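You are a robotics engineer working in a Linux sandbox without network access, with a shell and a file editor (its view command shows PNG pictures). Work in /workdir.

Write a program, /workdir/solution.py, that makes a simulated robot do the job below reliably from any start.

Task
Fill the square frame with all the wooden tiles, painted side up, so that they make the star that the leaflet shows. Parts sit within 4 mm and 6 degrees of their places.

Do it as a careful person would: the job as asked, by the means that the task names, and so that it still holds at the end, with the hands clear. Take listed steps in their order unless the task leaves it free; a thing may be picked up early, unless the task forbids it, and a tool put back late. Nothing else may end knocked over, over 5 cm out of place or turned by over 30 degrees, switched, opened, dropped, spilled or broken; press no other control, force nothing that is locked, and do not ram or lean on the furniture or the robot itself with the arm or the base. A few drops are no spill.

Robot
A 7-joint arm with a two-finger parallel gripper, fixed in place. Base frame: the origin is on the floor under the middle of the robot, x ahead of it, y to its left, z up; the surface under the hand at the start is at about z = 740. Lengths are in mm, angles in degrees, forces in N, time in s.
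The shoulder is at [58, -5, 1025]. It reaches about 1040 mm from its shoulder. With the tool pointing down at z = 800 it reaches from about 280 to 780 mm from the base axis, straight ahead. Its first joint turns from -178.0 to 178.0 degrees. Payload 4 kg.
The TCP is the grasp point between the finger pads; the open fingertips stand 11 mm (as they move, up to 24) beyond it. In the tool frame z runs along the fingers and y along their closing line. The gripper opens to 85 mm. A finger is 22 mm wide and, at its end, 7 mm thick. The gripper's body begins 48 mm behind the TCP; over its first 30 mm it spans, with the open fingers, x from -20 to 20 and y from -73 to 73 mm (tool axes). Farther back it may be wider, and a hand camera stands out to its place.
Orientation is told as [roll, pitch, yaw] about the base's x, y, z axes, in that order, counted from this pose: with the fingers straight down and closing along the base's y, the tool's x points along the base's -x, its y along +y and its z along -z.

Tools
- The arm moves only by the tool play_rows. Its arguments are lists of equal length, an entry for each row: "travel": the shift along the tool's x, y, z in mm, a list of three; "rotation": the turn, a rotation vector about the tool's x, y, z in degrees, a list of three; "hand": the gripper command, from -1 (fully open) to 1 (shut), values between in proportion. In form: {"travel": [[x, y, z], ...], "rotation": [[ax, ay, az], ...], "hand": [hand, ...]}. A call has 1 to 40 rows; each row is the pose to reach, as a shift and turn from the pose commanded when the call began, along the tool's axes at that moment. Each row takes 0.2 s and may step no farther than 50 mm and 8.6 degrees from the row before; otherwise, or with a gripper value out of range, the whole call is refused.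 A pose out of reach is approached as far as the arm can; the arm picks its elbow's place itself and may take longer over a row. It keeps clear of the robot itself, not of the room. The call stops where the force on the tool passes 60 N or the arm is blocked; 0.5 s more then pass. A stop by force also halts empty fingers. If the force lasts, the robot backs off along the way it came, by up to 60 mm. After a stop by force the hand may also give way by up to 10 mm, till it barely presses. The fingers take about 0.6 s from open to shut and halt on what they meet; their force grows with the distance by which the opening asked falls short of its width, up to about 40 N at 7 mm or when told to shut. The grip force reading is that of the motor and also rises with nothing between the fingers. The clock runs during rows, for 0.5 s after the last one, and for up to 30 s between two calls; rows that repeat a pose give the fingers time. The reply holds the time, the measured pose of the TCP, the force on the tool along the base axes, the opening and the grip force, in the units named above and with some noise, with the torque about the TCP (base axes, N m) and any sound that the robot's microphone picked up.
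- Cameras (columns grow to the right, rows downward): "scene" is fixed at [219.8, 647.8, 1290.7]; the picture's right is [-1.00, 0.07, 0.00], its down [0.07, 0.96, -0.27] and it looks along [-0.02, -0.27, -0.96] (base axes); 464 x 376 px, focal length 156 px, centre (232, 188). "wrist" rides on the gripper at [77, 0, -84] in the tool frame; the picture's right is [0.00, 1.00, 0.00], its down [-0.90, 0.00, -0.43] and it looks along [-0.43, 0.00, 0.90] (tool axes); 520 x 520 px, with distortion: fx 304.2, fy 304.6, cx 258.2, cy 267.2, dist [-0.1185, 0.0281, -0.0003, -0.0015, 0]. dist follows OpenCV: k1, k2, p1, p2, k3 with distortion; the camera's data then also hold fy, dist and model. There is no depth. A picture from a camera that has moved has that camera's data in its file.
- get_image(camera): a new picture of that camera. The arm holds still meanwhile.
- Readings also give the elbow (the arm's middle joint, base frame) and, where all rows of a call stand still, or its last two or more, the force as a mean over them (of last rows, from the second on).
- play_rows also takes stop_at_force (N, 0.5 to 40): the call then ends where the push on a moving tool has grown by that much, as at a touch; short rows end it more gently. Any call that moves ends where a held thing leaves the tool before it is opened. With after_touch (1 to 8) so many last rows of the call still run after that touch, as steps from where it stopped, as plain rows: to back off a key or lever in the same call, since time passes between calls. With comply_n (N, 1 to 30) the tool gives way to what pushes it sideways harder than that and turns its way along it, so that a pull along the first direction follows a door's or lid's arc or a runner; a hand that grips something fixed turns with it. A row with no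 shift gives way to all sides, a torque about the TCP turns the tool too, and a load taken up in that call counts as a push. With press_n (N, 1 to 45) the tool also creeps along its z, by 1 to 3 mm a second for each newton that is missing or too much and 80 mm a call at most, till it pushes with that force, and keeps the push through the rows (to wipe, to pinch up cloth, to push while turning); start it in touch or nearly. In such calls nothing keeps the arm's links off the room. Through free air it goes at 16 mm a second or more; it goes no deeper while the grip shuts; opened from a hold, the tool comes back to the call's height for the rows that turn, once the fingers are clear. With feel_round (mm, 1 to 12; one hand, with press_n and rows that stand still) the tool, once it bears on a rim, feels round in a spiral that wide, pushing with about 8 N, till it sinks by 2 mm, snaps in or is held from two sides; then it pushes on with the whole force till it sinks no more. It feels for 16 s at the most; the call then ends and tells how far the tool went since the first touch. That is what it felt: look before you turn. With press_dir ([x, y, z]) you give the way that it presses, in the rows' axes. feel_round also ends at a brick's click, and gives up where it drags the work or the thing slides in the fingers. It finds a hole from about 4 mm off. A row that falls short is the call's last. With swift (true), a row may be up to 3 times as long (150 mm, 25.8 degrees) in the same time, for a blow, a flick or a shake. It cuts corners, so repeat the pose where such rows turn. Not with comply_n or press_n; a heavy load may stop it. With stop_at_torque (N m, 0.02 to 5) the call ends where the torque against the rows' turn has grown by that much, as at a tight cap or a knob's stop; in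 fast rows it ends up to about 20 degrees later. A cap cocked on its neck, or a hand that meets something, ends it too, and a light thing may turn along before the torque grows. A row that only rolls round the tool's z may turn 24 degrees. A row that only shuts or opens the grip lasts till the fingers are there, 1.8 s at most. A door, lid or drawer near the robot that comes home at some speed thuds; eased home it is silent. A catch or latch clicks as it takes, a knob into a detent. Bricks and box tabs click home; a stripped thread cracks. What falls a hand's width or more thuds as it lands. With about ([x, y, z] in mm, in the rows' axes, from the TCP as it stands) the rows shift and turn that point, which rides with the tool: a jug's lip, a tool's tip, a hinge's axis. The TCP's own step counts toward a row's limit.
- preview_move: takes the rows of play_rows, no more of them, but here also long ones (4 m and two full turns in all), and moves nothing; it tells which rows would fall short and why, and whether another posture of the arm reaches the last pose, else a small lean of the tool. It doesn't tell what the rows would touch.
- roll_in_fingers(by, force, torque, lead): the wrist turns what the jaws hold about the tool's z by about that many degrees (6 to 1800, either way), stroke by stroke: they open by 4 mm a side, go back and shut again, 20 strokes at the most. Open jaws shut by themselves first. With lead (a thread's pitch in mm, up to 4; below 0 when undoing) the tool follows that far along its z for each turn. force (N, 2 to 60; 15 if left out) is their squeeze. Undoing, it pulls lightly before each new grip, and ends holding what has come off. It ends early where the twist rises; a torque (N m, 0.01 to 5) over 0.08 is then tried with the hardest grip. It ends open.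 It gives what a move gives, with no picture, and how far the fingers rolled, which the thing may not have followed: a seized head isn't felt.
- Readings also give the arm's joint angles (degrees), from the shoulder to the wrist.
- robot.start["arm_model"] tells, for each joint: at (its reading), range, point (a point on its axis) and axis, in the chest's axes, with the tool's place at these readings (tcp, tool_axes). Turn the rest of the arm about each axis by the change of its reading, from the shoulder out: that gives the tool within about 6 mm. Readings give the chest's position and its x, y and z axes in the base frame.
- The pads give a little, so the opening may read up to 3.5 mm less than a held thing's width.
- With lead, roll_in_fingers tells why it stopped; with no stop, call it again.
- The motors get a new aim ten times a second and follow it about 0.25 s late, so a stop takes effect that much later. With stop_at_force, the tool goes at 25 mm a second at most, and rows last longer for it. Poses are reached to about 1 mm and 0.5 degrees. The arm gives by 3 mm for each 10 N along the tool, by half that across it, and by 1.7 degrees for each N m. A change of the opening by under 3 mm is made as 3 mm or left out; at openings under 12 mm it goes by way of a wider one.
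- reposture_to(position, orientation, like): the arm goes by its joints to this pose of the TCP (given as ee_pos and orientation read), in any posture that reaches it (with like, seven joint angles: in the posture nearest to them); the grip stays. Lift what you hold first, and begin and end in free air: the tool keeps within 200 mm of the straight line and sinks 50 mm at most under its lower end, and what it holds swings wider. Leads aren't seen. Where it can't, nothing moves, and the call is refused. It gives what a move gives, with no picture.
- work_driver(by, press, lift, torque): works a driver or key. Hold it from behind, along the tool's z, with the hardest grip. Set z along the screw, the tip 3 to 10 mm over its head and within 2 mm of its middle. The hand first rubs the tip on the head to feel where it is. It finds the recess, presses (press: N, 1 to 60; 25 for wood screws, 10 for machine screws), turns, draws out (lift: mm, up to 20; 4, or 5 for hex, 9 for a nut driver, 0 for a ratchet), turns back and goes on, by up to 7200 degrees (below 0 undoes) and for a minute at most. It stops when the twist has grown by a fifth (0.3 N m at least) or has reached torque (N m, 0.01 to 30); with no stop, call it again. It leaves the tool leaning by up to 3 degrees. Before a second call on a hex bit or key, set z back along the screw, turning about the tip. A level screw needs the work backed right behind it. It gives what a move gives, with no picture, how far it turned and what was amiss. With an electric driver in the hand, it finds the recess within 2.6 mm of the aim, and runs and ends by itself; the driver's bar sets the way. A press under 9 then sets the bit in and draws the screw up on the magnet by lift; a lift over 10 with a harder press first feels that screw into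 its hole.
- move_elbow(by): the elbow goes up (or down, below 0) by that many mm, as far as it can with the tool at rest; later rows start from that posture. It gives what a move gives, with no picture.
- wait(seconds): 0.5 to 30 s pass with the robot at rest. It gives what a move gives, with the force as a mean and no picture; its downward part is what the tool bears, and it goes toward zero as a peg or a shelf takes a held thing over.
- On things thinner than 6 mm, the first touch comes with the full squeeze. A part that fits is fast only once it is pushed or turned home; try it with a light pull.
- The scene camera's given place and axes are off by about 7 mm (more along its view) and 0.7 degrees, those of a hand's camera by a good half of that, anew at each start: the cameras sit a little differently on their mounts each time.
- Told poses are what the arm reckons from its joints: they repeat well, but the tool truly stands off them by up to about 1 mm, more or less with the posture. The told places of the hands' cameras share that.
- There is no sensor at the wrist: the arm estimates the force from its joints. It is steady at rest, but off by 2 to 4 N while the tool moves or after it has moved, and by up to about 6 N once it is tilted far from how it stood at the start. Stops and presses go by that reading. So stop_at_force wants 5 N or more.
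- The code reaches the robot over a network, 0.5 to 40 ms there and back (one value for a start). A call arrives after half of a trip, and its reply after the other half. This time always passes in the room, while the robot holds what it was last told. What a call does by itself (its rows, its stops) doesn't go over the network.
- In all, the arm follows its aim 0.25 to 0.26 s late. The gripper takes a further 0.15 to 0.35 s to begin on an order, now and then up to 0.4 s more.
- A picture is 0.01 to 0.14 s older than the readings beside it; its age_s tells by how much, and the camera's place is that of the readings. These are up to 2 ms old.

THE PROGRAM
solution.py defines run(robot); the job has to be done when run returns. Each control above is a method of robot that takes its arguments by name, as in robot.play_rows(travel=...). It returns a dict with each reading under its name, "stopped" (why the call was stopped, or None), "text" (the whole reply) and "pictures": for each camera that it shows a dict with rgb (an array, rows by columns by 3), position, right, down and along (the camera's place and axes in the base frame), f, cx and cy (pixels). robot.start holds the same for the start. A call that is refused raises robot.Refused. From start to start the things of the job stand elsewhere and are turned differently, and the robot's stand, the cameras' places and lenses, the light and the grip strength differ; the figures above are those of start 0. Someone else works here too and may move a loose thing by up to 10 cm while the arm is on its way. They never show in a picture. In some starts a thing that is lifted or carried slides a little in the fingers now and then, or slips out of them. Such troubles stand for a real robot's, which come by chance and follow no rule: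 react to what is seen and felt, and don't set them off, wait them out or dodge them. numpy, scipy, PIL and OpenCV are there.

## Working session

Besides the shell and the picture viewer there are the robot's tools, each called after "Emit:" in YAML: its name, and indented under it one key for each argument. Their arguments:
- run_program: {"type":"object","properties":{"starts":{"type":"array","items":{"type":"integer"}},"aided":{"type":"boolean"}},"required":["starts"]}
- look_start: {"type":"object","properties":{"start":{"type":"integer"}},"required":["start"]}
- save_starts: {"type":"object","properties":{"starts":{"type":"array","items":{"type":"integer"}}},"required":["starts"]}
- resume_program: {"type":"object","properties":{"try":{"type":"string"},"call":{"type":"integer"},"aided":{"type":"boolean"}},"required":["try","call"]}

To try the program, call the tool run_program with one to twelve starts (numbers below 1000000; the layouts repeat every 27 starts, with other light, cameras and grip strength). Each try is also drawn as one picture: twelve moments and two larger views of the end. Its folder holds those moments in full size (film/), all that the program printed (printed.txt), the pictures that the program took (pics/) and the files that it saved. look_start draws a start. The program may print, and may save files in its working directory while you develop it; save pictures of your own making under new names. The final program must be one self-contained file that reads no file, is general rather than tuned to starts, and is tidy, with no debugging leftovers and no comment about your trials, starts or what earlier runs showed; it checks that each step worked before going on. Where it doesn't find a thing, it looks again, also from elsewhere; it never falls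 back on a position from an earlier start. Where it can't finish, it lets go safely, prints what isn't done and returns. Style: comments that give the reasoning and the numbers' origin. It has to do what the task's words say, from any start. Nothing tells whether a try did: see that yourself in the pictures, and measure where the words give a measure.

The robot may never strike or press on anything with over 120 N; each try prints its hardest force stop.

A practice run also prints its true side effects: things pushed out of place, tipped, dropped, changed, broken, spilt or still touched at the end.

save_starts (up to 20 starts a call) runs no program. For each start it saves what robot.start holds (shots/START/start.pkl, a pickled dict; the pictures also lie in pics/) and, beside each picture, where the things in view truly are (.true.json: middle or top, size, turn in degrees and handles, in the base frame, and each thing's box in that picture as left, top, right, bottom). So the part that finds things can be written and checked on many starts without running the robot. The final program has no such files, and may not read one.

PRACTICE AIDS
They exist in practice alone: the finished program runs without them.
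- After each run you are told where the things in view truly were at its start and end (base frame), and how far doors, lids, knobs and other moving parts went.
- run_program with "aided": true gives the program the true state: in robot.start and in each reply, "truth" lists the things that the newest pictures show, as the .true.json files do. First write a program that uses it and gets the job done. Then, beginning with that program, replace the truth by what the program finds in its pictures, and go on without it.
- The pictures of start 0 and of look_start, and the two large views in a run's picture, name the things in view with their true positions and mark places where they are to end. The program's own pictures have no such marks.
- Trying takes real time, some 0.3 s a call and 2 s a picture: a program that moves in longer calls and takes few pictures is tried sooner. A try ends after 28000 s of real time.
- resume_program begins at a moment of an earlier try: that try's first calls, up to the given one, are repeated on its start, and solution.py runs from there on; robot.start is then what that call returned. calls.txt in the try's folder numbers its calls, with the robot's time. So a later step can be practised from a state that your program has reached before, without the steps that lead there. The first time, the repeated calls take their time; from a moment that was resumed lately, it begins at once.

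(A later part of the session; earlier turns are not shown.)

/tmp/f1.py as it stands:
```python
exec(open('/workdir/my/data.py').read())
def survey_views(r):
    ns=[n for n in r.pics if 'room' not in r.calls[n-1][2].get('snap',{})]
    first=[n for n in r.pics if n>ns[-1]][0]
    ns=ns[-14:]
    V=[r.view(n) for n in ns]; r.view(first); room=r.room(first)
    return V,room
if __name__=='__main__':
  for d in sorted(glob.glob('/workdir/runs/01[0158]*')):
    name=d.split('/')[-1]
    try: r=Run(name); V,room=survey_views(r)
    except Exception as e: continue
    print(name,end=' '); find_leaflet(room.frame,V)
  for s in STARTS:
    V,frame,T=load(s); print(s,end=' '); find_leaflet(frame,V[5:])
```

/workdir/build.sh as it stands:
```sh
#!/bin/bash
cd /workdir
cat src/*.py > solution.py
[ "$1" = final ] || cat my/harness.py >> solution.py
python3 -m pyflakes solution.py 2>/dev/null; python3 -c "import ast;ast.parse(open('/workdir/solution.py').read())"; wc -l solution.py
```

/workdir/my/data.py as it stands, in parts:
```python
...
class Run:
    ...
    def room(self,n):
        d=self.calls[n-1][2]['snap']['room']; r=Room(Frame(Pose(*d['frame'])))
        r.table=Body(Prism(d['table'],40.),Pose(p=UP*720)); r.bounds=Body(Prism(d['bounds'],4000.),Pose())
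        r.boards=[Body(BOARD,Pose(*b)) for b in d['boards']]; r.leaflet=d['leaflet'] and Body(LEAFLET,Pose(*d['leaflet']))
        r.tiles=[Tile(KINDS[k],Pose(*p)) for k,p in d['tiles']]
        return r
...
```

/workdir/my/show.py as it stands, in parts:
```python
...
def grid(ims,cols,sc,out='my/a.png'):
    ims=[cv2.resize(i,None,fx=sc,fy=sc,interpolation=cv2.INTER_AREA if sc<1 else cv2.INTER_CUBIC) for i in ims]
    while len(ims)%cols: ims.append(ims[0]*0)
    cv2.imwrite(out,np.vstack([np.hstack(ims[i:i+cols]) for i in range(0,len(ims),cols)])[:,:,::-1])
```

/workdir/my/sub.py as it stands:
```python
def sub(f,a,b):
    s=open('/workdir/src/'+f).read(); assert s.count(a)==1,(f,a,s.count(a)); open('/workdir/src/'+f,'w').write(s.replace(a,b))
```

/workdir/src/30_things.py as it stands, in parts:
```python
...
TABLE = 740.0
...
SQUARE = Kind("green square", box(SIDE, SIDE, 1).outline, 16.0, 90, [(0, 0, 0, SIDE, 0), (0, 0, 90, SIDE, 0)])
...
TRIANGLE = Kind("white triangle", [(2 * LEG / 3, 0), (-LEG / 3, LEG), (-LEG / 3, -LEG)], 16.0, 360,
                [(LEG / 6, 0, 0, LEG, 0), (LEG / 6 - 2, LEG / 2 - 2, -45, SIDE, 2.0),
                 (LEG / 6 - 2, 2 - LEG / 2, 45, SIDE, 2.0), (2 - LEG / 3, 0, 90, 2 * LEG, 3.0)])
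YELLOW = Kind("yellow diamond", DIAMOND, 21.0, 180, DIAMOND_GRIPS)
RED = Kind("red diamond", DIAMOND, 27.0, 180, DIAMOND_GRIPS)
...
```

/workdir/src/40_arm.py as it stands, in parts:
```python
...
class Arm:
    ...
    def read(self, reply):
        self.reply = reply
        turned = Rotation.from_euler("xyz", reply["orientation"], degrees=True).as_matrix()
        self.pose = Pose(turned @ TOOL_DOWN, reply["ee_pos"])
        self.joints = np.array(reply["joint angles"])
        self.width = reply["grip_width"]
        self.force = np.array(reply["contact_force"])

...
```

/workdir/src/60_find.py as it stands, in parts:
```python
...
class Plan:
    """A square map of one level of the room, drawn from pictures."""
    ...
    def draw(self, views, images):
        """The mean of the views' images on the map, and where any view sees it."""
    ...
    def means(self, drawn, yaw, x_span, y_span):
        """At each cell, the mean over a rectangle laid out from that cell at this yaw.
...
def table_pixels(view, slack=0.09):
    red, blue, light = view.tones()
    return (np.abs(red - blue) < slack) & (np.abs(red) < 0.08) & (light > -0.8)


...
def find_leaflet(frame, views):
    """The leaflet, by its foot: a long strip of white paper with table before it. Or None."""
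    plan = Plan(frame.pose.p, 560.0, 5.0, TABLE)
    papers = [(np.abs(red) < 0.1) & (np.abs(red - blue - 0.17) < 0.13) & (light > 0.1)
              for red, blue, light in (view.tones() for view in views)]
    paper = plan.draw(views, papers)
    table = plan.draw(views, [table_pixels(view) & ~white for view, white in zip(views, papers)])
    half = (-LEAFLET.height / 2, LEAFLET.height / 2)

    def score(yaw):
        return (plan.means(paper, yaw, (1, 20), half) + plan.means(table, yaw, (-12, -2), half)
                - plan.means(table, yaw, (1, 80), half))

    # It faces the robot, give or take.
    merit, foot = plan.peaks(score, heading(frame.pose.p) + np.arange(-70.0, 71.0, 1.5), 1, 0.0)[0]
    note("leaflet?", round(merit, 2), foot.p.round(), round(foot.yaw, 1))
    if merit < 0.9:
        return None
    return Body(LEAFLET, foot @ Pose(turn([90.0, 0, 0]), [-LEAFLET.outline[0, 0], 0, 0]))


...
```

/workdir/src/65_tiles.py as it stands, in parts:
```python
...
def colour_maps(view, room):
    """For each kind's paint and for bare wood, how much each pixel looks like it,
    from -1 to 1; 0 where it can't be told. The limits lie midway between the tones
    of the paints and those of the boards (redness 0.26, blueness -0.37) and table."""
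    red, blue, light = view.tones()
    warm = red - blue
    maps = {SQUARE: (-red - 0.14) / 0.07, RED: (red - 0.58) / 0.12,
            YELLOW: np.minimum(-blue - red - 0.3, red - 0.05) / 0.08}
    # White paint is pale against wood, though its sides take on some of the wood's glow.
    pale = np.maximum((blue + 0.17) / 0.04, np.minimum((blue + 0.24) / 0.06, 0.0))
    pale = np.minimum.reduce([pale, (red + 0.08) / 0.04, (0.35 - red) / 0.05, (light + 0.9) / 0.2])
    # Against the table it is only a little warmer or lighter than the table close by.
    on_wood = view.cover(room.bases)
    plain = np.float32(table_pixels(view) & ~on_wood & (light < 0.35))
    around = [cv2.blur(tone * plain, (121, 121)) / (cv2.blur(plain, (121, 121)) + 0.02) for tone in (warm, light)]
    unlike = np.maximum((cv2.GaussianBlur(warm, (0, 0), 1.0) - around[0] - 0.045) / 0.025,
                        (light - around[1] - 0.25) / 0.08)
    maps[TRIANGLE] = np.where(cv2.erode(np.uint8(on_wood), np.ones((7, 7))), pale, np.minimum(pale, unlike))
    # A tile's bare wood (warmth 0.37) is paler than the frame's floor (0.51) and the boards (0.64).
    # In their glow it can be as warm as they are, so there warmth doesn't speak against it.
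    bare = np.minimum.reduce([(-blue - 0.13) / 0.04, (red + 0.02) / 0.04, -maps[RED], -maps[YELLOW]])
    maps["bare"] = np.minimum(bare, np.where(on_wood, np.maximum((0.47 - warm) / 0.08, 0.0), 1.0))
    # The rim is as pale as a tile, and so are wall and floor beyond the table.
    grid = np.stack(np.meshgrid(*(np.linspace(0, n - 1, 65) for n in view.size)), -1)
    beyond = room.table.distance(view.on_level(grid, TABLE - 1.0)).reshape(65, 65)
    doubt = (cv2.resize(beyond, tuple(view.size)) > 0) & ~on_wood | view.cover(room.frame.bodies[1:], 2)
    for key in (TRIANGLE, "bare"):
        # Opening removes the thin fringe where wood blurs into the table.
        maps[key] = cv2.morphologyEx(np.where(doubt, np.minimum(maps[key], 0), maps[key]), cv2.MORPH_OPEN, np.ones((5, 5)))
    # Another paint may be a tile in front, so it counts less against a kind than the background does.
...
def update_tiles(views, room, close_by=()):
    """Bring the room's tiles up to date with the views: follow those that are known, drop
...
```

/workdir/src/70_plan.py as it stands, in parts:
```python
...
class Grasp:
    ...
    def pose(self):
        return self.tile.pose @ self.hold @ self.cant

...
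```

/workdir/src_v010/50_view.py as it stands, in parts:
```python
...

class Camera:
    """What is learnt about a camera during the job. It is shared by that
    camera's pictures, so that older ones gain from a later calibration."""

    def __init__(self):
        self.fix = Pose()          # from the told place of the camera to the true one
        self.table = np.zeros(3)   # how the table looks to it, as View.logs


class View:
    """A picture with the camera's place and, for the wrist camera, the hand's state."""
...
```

```bash
cd /workdir && sed -n 255,285p src/65_tiles.py; sed -n 1,45p src/70_plan.py; cat my/data.py my/harness.py my/o.py my/l.sh my/s.sh my/sub.py; nproc; free -g
```

```text
    share = fit([Frame(room.frame.pose)], views, FLAT / 100, bodies, (2,))
    note("frame share %.2f %.2f" % (joint, share), before[0].step_to(room.frame.pose).round(2))
    share = max(share, joint)
    if share < 0.55:
        for thing, pose in zip(things, before):
            thing.pose = pose
    return share >= 0.55


def follow_held(tile, view, room):
    """Fit the held tile. The pads keep it centred and square to them, so it can only
    have slid along them or swung about their line. False if it isn't made out."""
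    axes, start, others = view.tool.R, tile.pose, []
    share = fit([tile], [view], [3.0, 0.5, 0.1, 0.02, 0.02, 0.5], others, axes=axes)
    slid = Tile(tile.kind, start)
    if share < 0.8:
        view.colours = colour_maps(view, room)
        strike_out(view, room.tiles)
        R, p = np.tile(start.R, (100, 1, 1)), np.tile(start.p, (100, 1))
        slid.pose = Match(tile.kind, start.p, [view]).climb(R, p, [4.0, 0.0, 3.0, 0.0, 8.0, 0.0], 10, axes)[0]
    slid_share = fit([slid], [view], [8.0, 0.3, 8.0, 0.1, 8.0, 0.5], others, axes=axes)
    note("held %.2f %.2f" % (share, slid_share), *[np.r_[(d := start.step_to(t.pose))[:3] @ axes, d[3:] @ axes].round(2) for t in (tile, slid)])
    # With more freedom a fit is always a little better, so only a clear gain shows a slide.
    if slid_share > share + 0.15:
        tile.pose, share = slid.pose, slid_share
    return share > 0.5


# ---------------------------------------------------------------- planning

DEPTH = 6.0       # of the fingertips down a tile's side; its neighbours end 5 to 8 mm under its top
LET_GO = 7.0      # the opening grows by this to release, little enough for the neighbours
WAY_OUT = 25.0    # after this much of the way back, the opened fingers are clear of a tile
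STAND_OFF = 55.0  # the last look at a tile is from this far back along the fingers
FLIGHT = TABLE + 95.0   # lowest TCP height on the way: a held tile then clears those on the boards
PAD = np.array([(x, 0.0, -z) for x in range(-10, 11, 2) for z in range(1, 20, 2)])   # 2 mm apart, from the tip


class Grasp:
    """A way to take a tile: hold is the tool's pose in the tile's axes once it is gripped.
    The hand may come in turned from that by cant; the pads then turn the tile as they shut."""

    def __init__(self, tile, hold, cant, width, opening, cost):
        self.tile, self.hold, self.cant, self.width, self.opening, self.cost = tile, hold, cant, width, opening, cost

    @property
    def pose(self):
        return self.tile.pose @ self.hold @ self.cant

    @property
    def stand_off(self):
        return self.pose @ Pose(p=-STAND_OFF * UP)


def grasps(tile, room, arm, for_laying):
    """The ways to take a tile that are in reach and touch nothing else. A grip for
    laying is shallow, centred, on the painted side and nearly square to the tile."""
    found, (kind, normal) = [], (tile.kind, tile.pose.R[:, 2])
    upper = normal if normal[2] >= 0 or for_laying else -normal
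    # Only a leaning hand reaches a far tile, and it may have to lean along the closing line, too.
    far = not for_laying and arm.spare_reach(TOOL_DOWN, tile.pose.p) < 0
    for middle, closing, width, demerit in kind.grips:
        y, by_faces = tile.pose.R @ closing, closing[2] > 0.5
        # A grip by friction alone squeezes out a tile that stands on its side.
        if abs(y[2]) > 0.85 or (for_laying and demerit) or (demerit > 1.0 and abs(normal[2]) < 0.7):
            continue
        straight = unit(y * y[2] - UP) if by_faces else -upper
        outward = np.sign(y @ along(arm.azimuth(tile.pose.p)))
        tip, cants = UP * finger_tip(width), (0.0, 8.0, 15.0) if far and demerit <= 1.0 else (0.0,)
        if for_laying:
            choices = itertools.product(range(-12, 13, 6), (0.0, -1.8), (0.0,), cants)
import pickle,sys,time,glob,json
exec(''.join(open(f).read() for f in sorted(glob.glob('/workdir/src/*.py'))))
sys.path.insert(0,'/workdir/my'); from show import grid
np.set_printoptions(precision=2,suppress=True,linewidth=200)
STARTS=(27,31,32,37,42,48,49,50,53)
def load(s):
    L=pickle.load(open(f'/workdir/runs/006_start{s}/log.pkl','rb')); cam=Camera()
    fr=[t for t in L[0]['truth'] if 'frame' in t['name']][0]
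    V=[View(l['pic'],cam,Pose(*l['pose']),l['width']) for l in L]
    frame=Frame(Pose(spin(fr['yaw']),fr['centre'][:2]+[747.5]))
    share=calibrate(frame,V[:5]); learn_table(frame,V[:5])
    T=list({tuple(t['centre']):t for l in L for t in l['truth']}.values())
    return V,frame,T
def draw(v,bodies,sc=1,im=None,col=(0,255,255)):
    if im is None: im=cv2.resize(v.rgb,None,fx=sc,fy=sc,interpolation=cv2.INTER_CUBIC)
    for b in bodies:
        C=b.corners; eye=b.pose.local(v.camera.p); fr=b.shape.normals@eye>b.shape.offsets
        for a,c,f,g in b.shape.edges:
            if not fr[f]: continue
            Q=np.linspace(C[a],C[c],8); Q=Q[v.camera.local(Q)[:,2]>20]
            P=(v.project(Q)+.5)*sc-.5
            cv2.polylines(im,[np.int32(P*16)],False,(255,0,255) if 1 in (f,g) and fr[1] else col,1,cv2.LINE_AA,4)
    return im
def load_room(s):
    import os
    V,frame,T=load(s); f=f'/tmp/room{s}.pkl'; room=Room(frame)
    if os.path.exists(f): a,b,c=pickle.load(open(f,'rb'))
    else:
        t=find_table(frame,V[5:]); l=find_leaflet(frame,V[5:])
        a,b,c=[(x.pose.R,x.pose.p) for x in find_boards(frame,t,V[5:])],(l.pose.R,l.pose.p),t.shape.outline; pickle.dump((a,b,c),open(f,'wb'))
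    room.boards=[Body(BOARD,Pose(*x)) for x in a]; room.leaflet=Body(LEAFLET,Pose(*b)); room.table=Body(Prism(c,40.),Pose(p=UP*720))
    return V,room,T
class Run:
    def __init__(self,name):
        self.dir=sorted(glob.glob(f'/workdir/runs/{name}*'),key=len)[0]
        self.start,self.calls=pickle.load(open(self.dir+'/calls.pkl','rb'))
        self.pics=[i+1 for i,c in enumerate(self.calls) if c[0]=='get_image']
        self.cam=Camera(); self.png={}
        for f in glob.glob(self.dir+'/pics*.pkl'): self.png.update(pickle.load(open(f,'rb')))
    def view(self,n,last=False):
        c=self.calls[n-1][2]; s=c['snap']; name=list(c['pictures'])[0]
        pic=dict(c['pictures'][name]); pic['rgb']=cv2.imdecode(self.png[n],1)
        t=self.calls[self.pics[-1]-1][2]['snap'] if last else s
        self.cam.fix=getattr(self,'fix',None) or Pose(*t['fix']); self.cam.table=t['table']
        v=View(pic,self.cam,Pose(*s['tool']),round(s['width']))
        if 'grasp' in s: v.held=[Tile(KINDS[s['grasp'][0]],v.tool@Pose(*s['grasp'][1]).inverse())]
        return v
    def room(self,n):
        d=self.calls[n-1][2]['snap']['room']; r=Room(Frame(Pose(*d['frame'])))
        r.table=Body(Prism(d['table'],40.),Pose(p=UP*720)); r.bounds=Body(Prism(d['bounds'],4000.),Pose())
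        r.boards=[Body(BOARD,Pose(*b)) for b in d['boards']]; r.leaflet=d['leaflet'] and Body(LEAFLET,Pose(*d['leaflet']))
        r.tiles=[Tile(KINDS[k],Pose(*p)) for k,p in d['tiles']]
        return r
    def arm(self,n):
        class R: pass
        r=R(); r.start=self.start; a=Arm(r); s=self.calls[n-1][2]['snap']
        a.pose,a.aim,a.width,a.joints,a.opening=Pose(*s['tool']),Pose(*s['aim']),s['width'],s['joints'],s['opening']
        return a
    def recal(self):
        n=[n for n in self.pics if 'room' in self.calls[n-1][2].get('snap',{})][0]
        f=self.room(n).frame; V=[self.view(k) for k in self.pics[2:6]]; old=self.view(n).known.fix
        sh=calibrate(f,V); self.fix=self.cam.fix; print('recal',sh,old.step_to(self.fix),f.pose.p)


# ======== development harness
import pickle, time, traceback, copy
_LOG, _CALLS, _STATE, _PICS = [], [], {}, {}
def note(*words):
    with np.printoptions(precision=2, suppress=True, linewidth=200):
        _LOG.append("[%d %.0f] " % (len(_CALLS), _STATE.get('t', 0)) + " ".join(str(w) for w in words))
class _Spy:
    def __init__(self, robot):
        self._r, self.start, self.Refused = robot, robot.start, robot.Refused
    def __getattr__(self, name):
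        def call(**kw):
            r = getattr(self._r, name)(**kw)
            c = {k: v for k, v in r.items() if k != 'pictures'}
            c['pictures'] = {k: {a: b for a, b in v.items() if a != 'rgb'} for k, v in (r.get('pictures') or {}).items()}
            if name == 'get_image' and _STATE.get('job'): c['snap'] = _snap(_STATE['job'])
            if name == 'get_image': _PICS[len(_CALLS) + 1] = cv2.imencode('.png', list(r['pictures'].values())[0]['rgb'], [cv2.IMWRITE_PNG_COMPRESSION, 1])[1]
            _CALLS.append((name, kw, c)); _STATE['t'] = r.get('t', _STATE.get('t', 0))
            return r
        return call
def _snap(job):
    P = lambda q: (q.R.copy(), q.p.copy())
    r, g = job.room, job.grasp
    d = dict(fix=P(job.camera.fix), table=job.camera.table.copy(), tool=P(job.arm.pose), aim=P(job.arm.aim), width=job.arm.width, joints=job.arm.joints, opening=job.arm.opening)
    if r:
        d['room'] = dict(frame=P(r.frame.pose), table=r.table.shape.outline, bounds=r.bounds.shape.outline, boards=[P(b.pose) for b in r.boards],
                         leaflet=r.leaflet and P(r.leaflet.pose), tiles=[(KINDS.index(t.kind), P(t.pose)) for t in r.tiles])
    if g:
        d['grasp'] = (KINDS.index(g.tile.kind), P(g.hold), g.width, g.opening)
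    return d
_init = Job.__init__
def _job_init(self, robot):
    _init(self, robot); _STATE['job'] = self
Job.__init__ = _job_init
_run = run
def run(robot):
    t0 = time.process_time()
    try:
        _run(_Spy(robot))
    except Exception:
        note(traceback.format_exc()); print(traceback.format_exc()[-600:])
    n = [l for l in _LOG if 'TROUBLE' in l]
    print('t', _STATE.get('t'), 'cpu %.0f' % (time.process_time() - t0), 'troubles', len(n), '|'.join(l.replace('TROUBLE: ', '') for l in n)[:400])
    open('log.txt', 'w').write('\n'.join(_LOG) + '\n')
    pickle.dump(({k: v for k, v in robot.start.items() if k != 'pictures'}, _CALLS), open('calls.pkl', 'wb'))
    ks = sorted(_PICS)
    for i in range(0, len(ks), 20): pickle.dump({k: _PICS[k] for k in ks[i:i + 20]}, open('pics%02d.pkl' % (i // 20), 'wb'))
# overlay: o.py RUN n n n  -> my/a.png (state before the picture was used)
exec(open('/workdir/my/data.py').read())
r=Run(sys.argv[1]); ims=[]
args=[a for a in sys.argv[2:] if a[0]!='-']
sc=1.3 if len(args)<=4 else 0.9
for n in map(int,args):
    v=r.view(n); room=r.room(n)
    im=cv2.resize(v.rgb,None,fx=sc,fy=sc,interpolation=cv2.INTER_CUBIC)
    if '-raw' not in sys.argv:
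        draw(v,room.tiles,sc,im); draw(v,v.held,sc,im,(255,255,0))
        for a,b,_ in room.frame.segments(v):
            Q=np.linspace(a,b,30); Q=Q[v.camera.local(Q)[:,2]>20]
            cv2.polylines(im,[np.int32(((v.project(Q)+.5)*sc-.5)*16)],False,(0,0,255),1,cv2.LINE_AA,4)
    cv2.putText(im,str(n),(5,20),0,.6,(255,0,0),2); ims.append(im)
grid(ims,2 if len(args)<=4 else 3,1,'/workdir/my/a.png')
#!/bin/bash
# context round each trouble
for d in runs/$1*; do echo "== $d"; grep -n -B${2:-6} -A${3:-6} -i "trouble\|Traceback\|skipped" $d/log.txt | cut -d: -f2- | sed 's/^[0-9]*-//' | cut -c1-175; done
#!/bin/bash
# short story of a run
grep -v "frame share\|width\|follow\|frame?\|board?\|share 0.00\|touched False" runs/$1*/log.txt | sed 's/err.*\] \(True\|False\)/\1/' | awk '!($3=="held" && $5<$4+0.08)' | cut -c1-140
def sub(f,a,b):
    s=open('/workdir/src/'+f).read(); assert s.count(a)==1,(f,a,s.count(a)); open('/workdir/src/'+f,'w').write(s.replace(a,b))
2
               total        used        free      shared  buff/cache   available
Mem:               3           0           2           0           1           3
Swap:              0           0           0
```

```bash
cd /workdir && cat > /tmp/p1.py <<'EOF'
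exec(open('my/sub.py').read())
sub('60_find.py','''    """The leaflet, by its foot: a long strip of white paper with table before it. Or None."""
    plan = Plan(frame.pose.p, 560.0, 5.0, TABLE)
    papers = [(np.abs(red) < 0.1) & (np.abs(red - blue - 0.17) < 0.13) & (light > 0.1)
              for red, blue, light in (view.tones() for view in views)]
    paper = plan.draw(views, papers)
    table = plan.draw(views, [table_pixels(view) & ~white for view, white in zip(views, papers)])
''','''    """The leaflet, by its foot: a long strip of white paper, with table before it
    and coloured print behind it. Or None."""
    plan = Plan(frame.pose.p, 560.0, 5.0, TABLE)
    tones = [view.tones() for view in views]
    papers = [(np.abs(red) < 0.1) & (np.abs(red - blue - 0.17) < 0.13) & (light > 0.1) | (view.rgb.min(axis=2) > 248)
              for view, (red, blue, light) in zip(views, tones)]
    paper = plan.draw(views, papers)
    table = plan.draw(views, [table_pixels(view) & ~white for view, white in zip(views, papers)])
    ink = plan.draw(views, [(red < -0.12) | (red > 0.55) for red, _, _ in tones])
''')
sub('60_find.py','''        return (plan.means(paper, yaw, (1, 20), half) + plan.means(table, yaw, (-12, -2), half)
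                - plan.means(table, yaw, (1, 80), half))
''','''        return (plan.means(paper, yaw, (1, 20), half) + plan.means(table, yaw, (-12, -2), half)
                - plan.means(table, yaw, (1, 80), half) + np.minimum(10.0 * plan.means(ink, yaw, (20, 120), half), 0.5))
''')
sub('60_find.py','if merit < 0.9:','if merit < 1.3:')
EOF
python3 /tmp/p1.py; ./build.sh; time python3 /tmp/f1.py; head -60 runs/018_start85/log.txt | cut -c1-150
```

```text
1934 solution.py
010_start1 leaflet? 2.1 [513. 702. 740.] 29.9
010_start16 leaflet? 2.1 [478. 585. 740.] 57.4
010_start2 leaflet? 2.13 [588. 560. 740.] 58.6
011_start58 leaflet? 2.11 [569. 570. 740.] 57.2
011_start64 leaflet? 2.05 [668. 476. 740.] 46.9
011_start69 leaflet? 2.04 [533. 535. 740.] 51.8
011_start75 leaflet? 2.02 [777. 193. 740.] -20.0
011_start76 leaflet? 2.12 [536. 580. 740.] 45.3
011_start77 leaflet? 2.12 [528. 639. 740.] 46.3
015_start102 leaflet? 1.95 [778. 184. 740.] -18.5
015_start103 leaflet? 2.12 [536. 580. 740.] 45.3
015_start105 leaflet? 2.13 [561. 521. 740.] 44.0
015_start91 leaflet? 2.01 [669. 475. 740.] 46.8
015_start96 leaflet? 2.14 [532. 535. 740.] 51.9
018_start221 leaflet? 2.06 [414. 683. 740.] 26.2
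018_start85 leaflet? 2.06 [568. 570. 740.] 57.2
27 leaflet? 2.0 [447. 655. 740.] 28.1
31 leaflet? 2.14 [568. 571. 740.] 57.2
32 leaflet? 2.02 [415. 684. 740.] 27.7
37 leaflet? 2.04 [669. 476. 740.] 46.8
42 leaflet? 2.1 [532. 536. 740.] 51.9
48 leaflet? 2.04 [778. 194. 740.] -19.9
49 leaflet? 1.95 [537. 580. 740.] 45.2
50 leaflet? 2.11 [528. 641. 740.] 46.4
53 leaflet? 2.12 [472. 660. 740.] 42.2
[3 2] frame? 0.41 0.2 [205. 534. 745.]
[3 2] frame? 0.34 0.31 [298.  45. 716.]
[3 2] frame? 0.34 0.28 [588.  36. 746.]
[5 14] frame? 0.66 0.99 [418. 465. 752.]
[7 25] frame? 0.5 0.82 [420. 461. 751.]
[15 40] frame? 0.61 0.95 [421. 461. 751.]
[15 40] camera [2.53 0.7  4.69] frame [422.8 465.2 747.5] 44.6
[35 71] board? 1.18 0.73 [573.7 237.4 748. ] 130.6
[35 71] board? 1.16 0.63 [180.5 632.3 748. ] 135.0
[35 71] board? 0.69 0.18 [ 548.3 -129.7  748. ] 134.9
[35 71] leaflet? 0.96 [ 343. 1025.  740.] 88.7
[35 71] tile? red diamond [514. 187. 762.] 5 share 0.96 area 1723 [517.9 190.1 769.5] 0
[35 71] tile? red diamond [245. 563. 762.] 5 share 0.74 area 1555 [244.8 566.9 769.5] 0
[35 71] tile? red diamond [507. 302. 762.] 5 share 0.72 area 1430 [511.9 306.7 769.5] 0
[35 71] tile? red diamond [113. 704. 762.] 5 share 0.86 area 1641 [115.2 697.5 769.5] 0
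[35 71] tile? red diamond [475. 696. 762.] 3 share 0.54 area 118 [478.8 689.5 782.8] 99
[35 71] tile? red diamond [500. 690. 762.] 2 share 0.65 area 100 [478.2 690.7 786.4] 133
[35 71] tile? red diamond [462. 742. 762.] 3 share 0.00 area -720 [498.2 720.8 753.5] 0
[35 71] tile? red diamond [481. 671. 762.] 4 share 0.49 area 69 [471.2 683.9 794.6] 39
[35 71] tile? red diamond [605. 610. 762.] 2 share 0.36 area 212 [594.3 637.8 779.7] 121
[35 71] tile? yellow diamond [153. 800. 762.] 5 share 0.90 area 1203 [153.6 793.4 766.5] 0
[35 71] tile? yellow diamond [127. 577. 762.] 5 share 0.84 area 1395 [128.4 580.6 766.5] 0
[35 71] tile? yellow diamond [454. 253. 762.] 4 share 0.77 area 1171 [458.5 259.3 766.5] 0
[35 71] tile? yellow diamond [687. 103. 762.] 3 share 0.98 area 1397 [685.6 103.5 756.7] 92
[35 71] tile? yellow diamond [193. 727. 762.] 5 share 0.00 area -238 [190.6 733.4 752.7] 175
[35 71] tile? yellow diamond [587. 623. 762.] 2 share 0.47 area 48 [589.4 645.9 783.2] 70
[35 71] tile? green square [ 21. 647. 762.] 4 share 0.97 area 1876 [ 23.1 648.1 764. ] 0
[35 71] tile? green square [624. 335. 762.] 5 share 0.99 area 1861 [622.  334.3 764. ] 0
[35 71] tile? green square [576. 120. 762.] 4 share 0.98 area 1739 [577.8 120.3 764. ] 0
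[35 71] tile? green square [298. 620. 762.] 5 share 0.76 area 1555 [297.8 619.5 764. ] 0
[35 71] tile? green square [590. 607. 762.] 3 share 0.51 area 407 [566.3 593.9 770.4] 66
[35 71] tile? green square [604. 588. 762.] 2 share 0.69 area 164 [581.7 574.2 789.2] 112
[35 71] tile? white triangle [409. 464. 762.] 5 share 0.00 area 26 [432.  424.8 748. ] 180
[35 71] tile? white triangle [458. 753. 762.] 3 share 0.43 area 1144 [461.8 782.2 758.8] 99
[35 71] tile? white triangle [448. 432. 762.] 5 share 0.00 area -402 [482.  398.1 750.4] 174
[35 71] tile? white triangle [439. 512. 762.] 5 share 0.13 area 186 [451.5 520.4 754.1] 162
[35 71] tile? white triangle [427. 484. 762.] 5 share 0.06 area 232 [467.1 491.7 759. ] 161
[35 71] tile? white triangle [471. 685. 762.] 4 share 0.48 area 357 [453.2 724.5 755. ] 81
[35 71] tile? white triangle [408. 512. 762.] 5 share 0.08 area 259 [418.8 529.9 754.8] 165
[35 71] tile? white triangle [453. 409. 762.] 5 share 0.09 area 174 [459.1 422.8 754.9] 170
[35 71] tile? white triangle [441. 702. 762.] 5 share 0.27 area 417 [441.5 725.8 751.3] 7
[35 71] tile? white triangle [575. 236. 762.] 5 share 0.97 area 1084 [573.4 237.3 764. ] 0
[35 71] tile? white triangle [226. 687. 762.] 5 share 0.86 area 1066 [226.3 687.7 764. ] 0
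[35 71] tile? white triangle [458. 665. 762.] 4 share 0.53 area 252 [445.9 668.4 767.8] 52
[35 71] tile? white triangle [407. 437. 762.] 5 share 0.11 area 130 [453.9 420.5 758.3] 165
[35 71] tile? white triangle [226. 472. 762.] 3 share 0.46 area 310 [208.1 471.2 756. ] 81
[35 71] tile? white triangle [448. 490. 762.] 5 share 0.07 area 178 [463.8 504.2 748. ] 180
[35 71] tile? white triangle [543. 641. 762.] 2 share 0.57 area 216 [537.5 632.5 762.6] 135
[35 71] tile? white triangle [474. 488. 762.] 5 share 0.07 area 185 [457.9 497.3 774.5] 154
[35 71] tile? white triangle [413. 532. 762.] 5 share 0.07 area 272 [408.3 516.3 755.5] 180
[35 71] tile? white triangle [337. 475. 762.] 5 share 0.20 area 77 [348.6 460.7 789.1] 176
[35 71] tile? white triangle [394. 539. 762.] 5 share 0.05 area 241 [409.3 511.6 767.7] 169
[35 71] tile? white triangle [390. 502. 762.] 5 share 0.07 area 248 [417.  526.5 760.8] 166
[35 71] tile? white triangle [376. 460. 762.] 5 share 0.00 area -205 [347.3 442.4 751.3] 177
[35 71] tile? white triangle [201. 476. 762.] 4 share 0.38 area 243 [208.3 470.  757.2] 80
[41 112] frame share 0.95 0.95 [-0.05 -0.1   0.07  0.   -0.   -0.02]
[41 112] tile? white triangle [426. 472. 762.] 3 share 0.10 area 236 [470.3 478.1 766.9] 160
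[41 112] tile? white triangle [468. 482. 762.] 3 share 0.27 area 155 [489.2 487.2 750. ] 169
[41 112] tile? white triangle [438. 432. 762.] 3 share 0.04 area 232 [445.6 422.6 748. ] 180
[47 125] tile? red diamond [480. 688. 762.] 2 share 0.00 area -712 [490.3 653.5 753.5] 180
real	1m8.036s
user	1m3.223s
sys	0m1.371s
```

```bash
cd /workdir && cat > /tmp/g1.py <<'EOF'
exec(open('/tmp/f1.py').read().split("if __name__")[0])
r=Run('018_start85'); V,room=survey_views(r)
room.leaflet=find_leaflet(room.frame,V)
print(np.exp(V[0].known.table)-4)
ims=[]
for v in [V[i] for i in (1,4,5,8,9,10,11,12)]:
    m=colour_maps(v,room)
    ims.append(v.rgb)
    ims.append(np.uint8(np.dstack([m['bare'],m[TRIANGLE],m[TRIANGLE]])*127+127))
grid(ims,4,0.8,'/workdir/my/a.png')
EOF
python3 /tmp/g1.py; cat my/show.py
```

```text
leaflet? 2.06 [568. 570. 740.] 57.2
[218.73 226.74 224.13]
import pickle,cv2,numpy as np,sys
def grid(ims,cols,sc,out='my/a.png'):
    ims=[cv2.resize(i,None,fx=sc,fy=sc,interpolation=cv2.INTER_AREA if sc<1 else cv2.INTER_CUBIC) for i in ims]
    while len(ims)%cols: ims.append(ims[0]*0)
    cv2.imwrite(out,np.vstack([np.hstack(ims[i:i+cols]) for i in range(0,len(ims),cols)])[:,:,::-1])
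```

View /workdir/my/a.png

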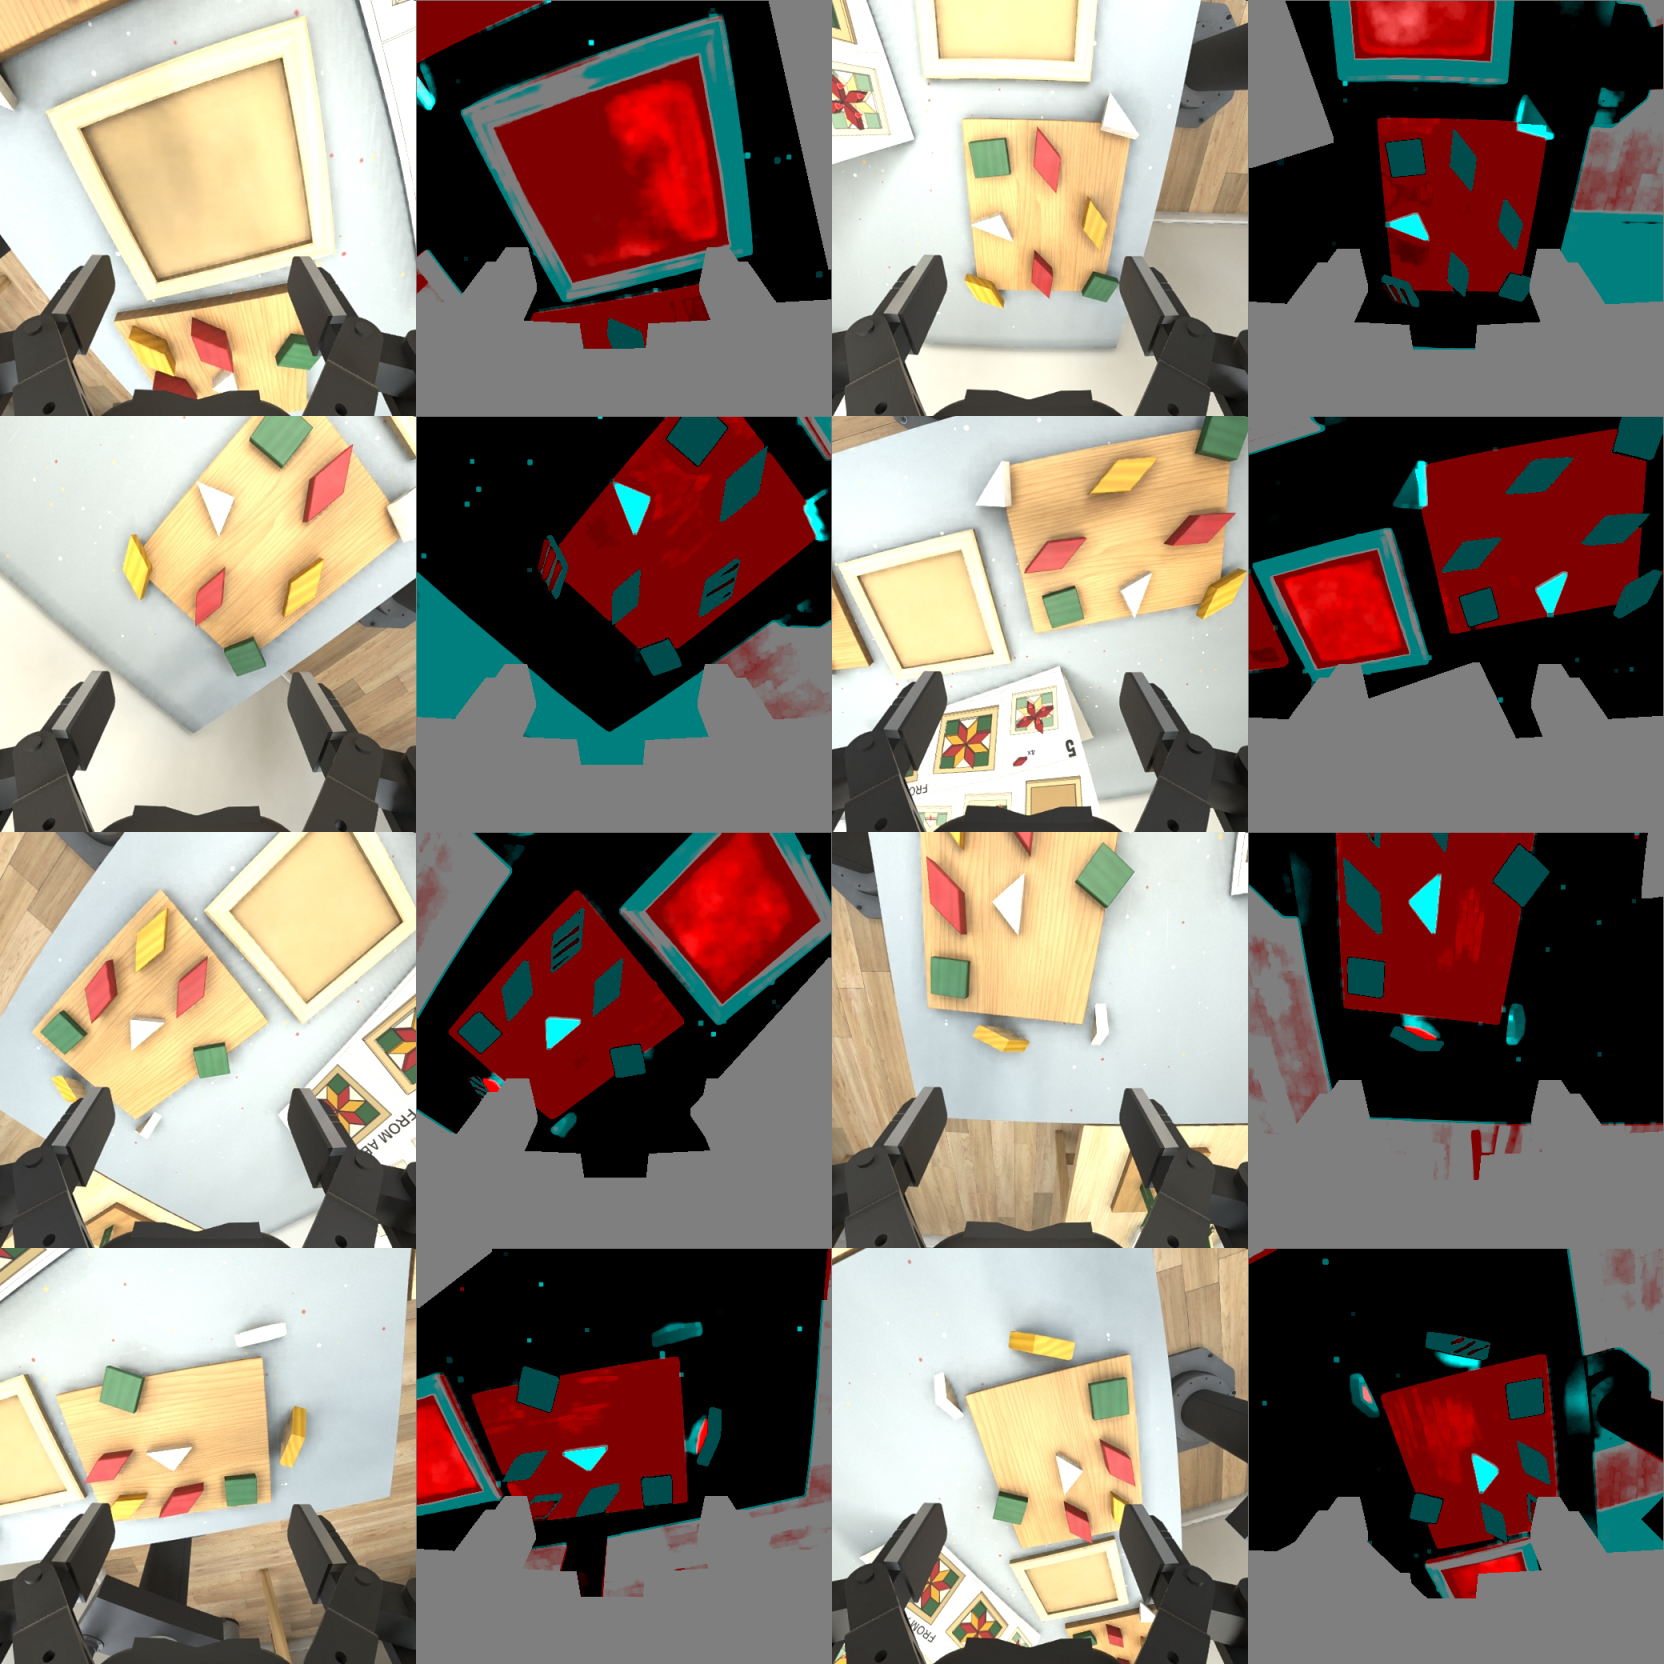

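```bash
cd /workdir && cat > /tmp/p2.py <<'EOF'
exec(open('my/sub.py').read())
sub('65_tiles.py','''    warm = red - blue
    maps = {SQUARE: (-red - 0.14) / 0.07, RED: (red - 0.58) / 0.12,
            YELLOW: np.minimum(-blue - red - 0.3, red - 0.05) / 0.08}
''','''    warm = red - blue
    # In strong light the red channel is full first; such a pixel is redder than it reads.
    burnt = view.logs[..., 0] > FULL - 0.02
    maps = {SQUARE: (-red - 0.14) / 0.07, RED: (red - 0.58) / 0.12,
            YELLOW: np.minimum(-blue - red - 0.3, red - 0.05 + 0.1 * burnt) / 0.08}
''')
sub('65_tiles.py','''    # Against the table it is only a little warmer or lighter than the table close by.
''','''    # Against the table it is only a little warmer or lighter than the table close by;
    # where that is nearly white itself, it takes up most of the way that is left to white.
''')
sub('65_tiles.py','''    around = [cv2.blur(tone * plain, (121, 121)) / (cv2.blur(plain, (121, 121)) + 0.02) for tone in (warm, light)]
    unlike = np.maximum((cv2.GaussianBlur(warm, (0, 0), 1.0) - around[0] - 0.045) / 0.025,
                        (light - around[1] - 0.25) / 0.08)
''','''    around = [cv2.blur(tone * plain, (121, 121)) / (cv2.blur(plain, (121, 121)) + 0.02) for tone in (warm, light)]
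    to_white = FULL - view.known.table.min() - around[1]
    unlike = np.maximum.reduce([(cv2.GaussianBlur(warm, (0, 0), 1.0) - around[0] - 0.045) / 0.025,
                                (light - around[1] - 0.25) / 0.08,
                                (view.logs.min(axis=2) - FULL + np.clip(0.3 * to_white - 0.01, 0.0, 0.06)) / 0.02])
''')
sub('65_tiles.py','np.maximum((0.47 - warm) / 0.08, 0.0), 1.0))','np.maximum((0.47 - warm) / 0.08, 0.0) * ~burnt, 1.0))')
sub('50_view.py','''class Camera:
''','''FULL = np.log(255.0 + 4.0)   # a full channel, as View.logs


class Camera:
''')
EOF
python3 /tmp/p2.py; cat >> /tmp/g1.py <<'EOF'
t0=time.time(); un=update_tiles(V,room); print(time.time()-t0, len(room.tiles), un)
EOF
python3 /tmp/g1.py
```

```text
leaflet? 2.06 [568. 570. 740.] 57.2
[218.73 226.74 224.13]
tile? yellow diamond [194. 727. 762.] 5 share 0.00 area -61 [212.4 695.8 750.5] 180
tile? yellow diamond [555. 379. 762.] 5 share 0.00 area -135 [597.2 350.8 750.5] 180
tile? yellow diamond [602. 280. 762.] 5 share 0.00 area -127 [625.2 255.9 750.5] 180
tile? yellow diamond [246. 643. 762.] 5 share 0.00 area -71 [285.3 620.4 750.5] 180
tile? yellow diamond [278. 672. 762.] 5 share 0.00 area -73 [298.5 633.6 750.5] 180
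tile? white triangle [396. 630. 762.] 5 share 0.00 area -118 [423.4 669.3 755.2] 29
tile? white triangle [622. 434. 762.] 5 share 0.00 area -229 [608.  428.3 748. ] 0
tile? white triangle [573. 470. 762.] 5 share 0.00 area -252 [547. 466. 748.] 0
tile? white triangle [322. 372. 762.] 5 share 0.00 area -369 [363.  393.6 748. ] 0
tile? white triangle [222. 470. 762.] 4 share 0.83 area 1075 [223.7 471.8 763.5] 28
tile? white triangle [768. 213. 762.] 5 share 0.80 area 558 [769.5 217.4 753.3] 90
tile? white triangle [273. 348. 762.] 2 share 0.00 area -519 [245.2 319.4 748. ] 0
tile? white triangle [362. 637. 762.] 5 share 0.00 area -248 [402.3 668.6 753.9] 15
tile? white triangle [522. 537. 762.] 5 share 0.00 area -693 [491.  531.7 743.5] 31
16.427337408065796 18 [(<__main__.Kind object at 0x7fad0d97e350>, array([194.37, 726.88, 762.  ])), (<__main__.Kind object at 0x7fad0d97e350>, array([554.9 , 378.76, 762.  ])), (<__main__.Kind object at 0x7fad0d97e350>, array([602.49, 280.32, 762.  ])), (<__main__.Kind object at 0x7fad0d97e350>, array([246.41, 642.63, 762.  ])), (<__main__.Kind object at 0x7fad0d97e350>, array([277.97, 671.82, 762.  ])), (<__main__.Kind object at 0x7fad0d97e210>, array([396.21, 630.49, 762.  ])), (<__main__.Kind object at 0x7fad0d97e210>, array([621.87, 434.01, 762.  ])), (<__main__.Kind object at 0x7fad0d97e210>, array([573.05, 469.92, 762.  ])), (<__main__.Kind object at 0x7fad0d97e210>, array([321.8 , 371.75, 762.  ])), (<__main__.Kind object at 0x7fad0d97e210>, array([272.74, 347.57, 762.  ])), (<__main__.Kind object at 0x7fad0d97e210>, array([362.06, 637.02, 762.  ])), (<__main__.Kind object at 0x7fad0d97e210>, array([522.41, 536.75, 762.  ])), (<__main__.Kind object at 0x7fad0d97e210>, array([350.68, 243.83, 762.  ]))]
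```

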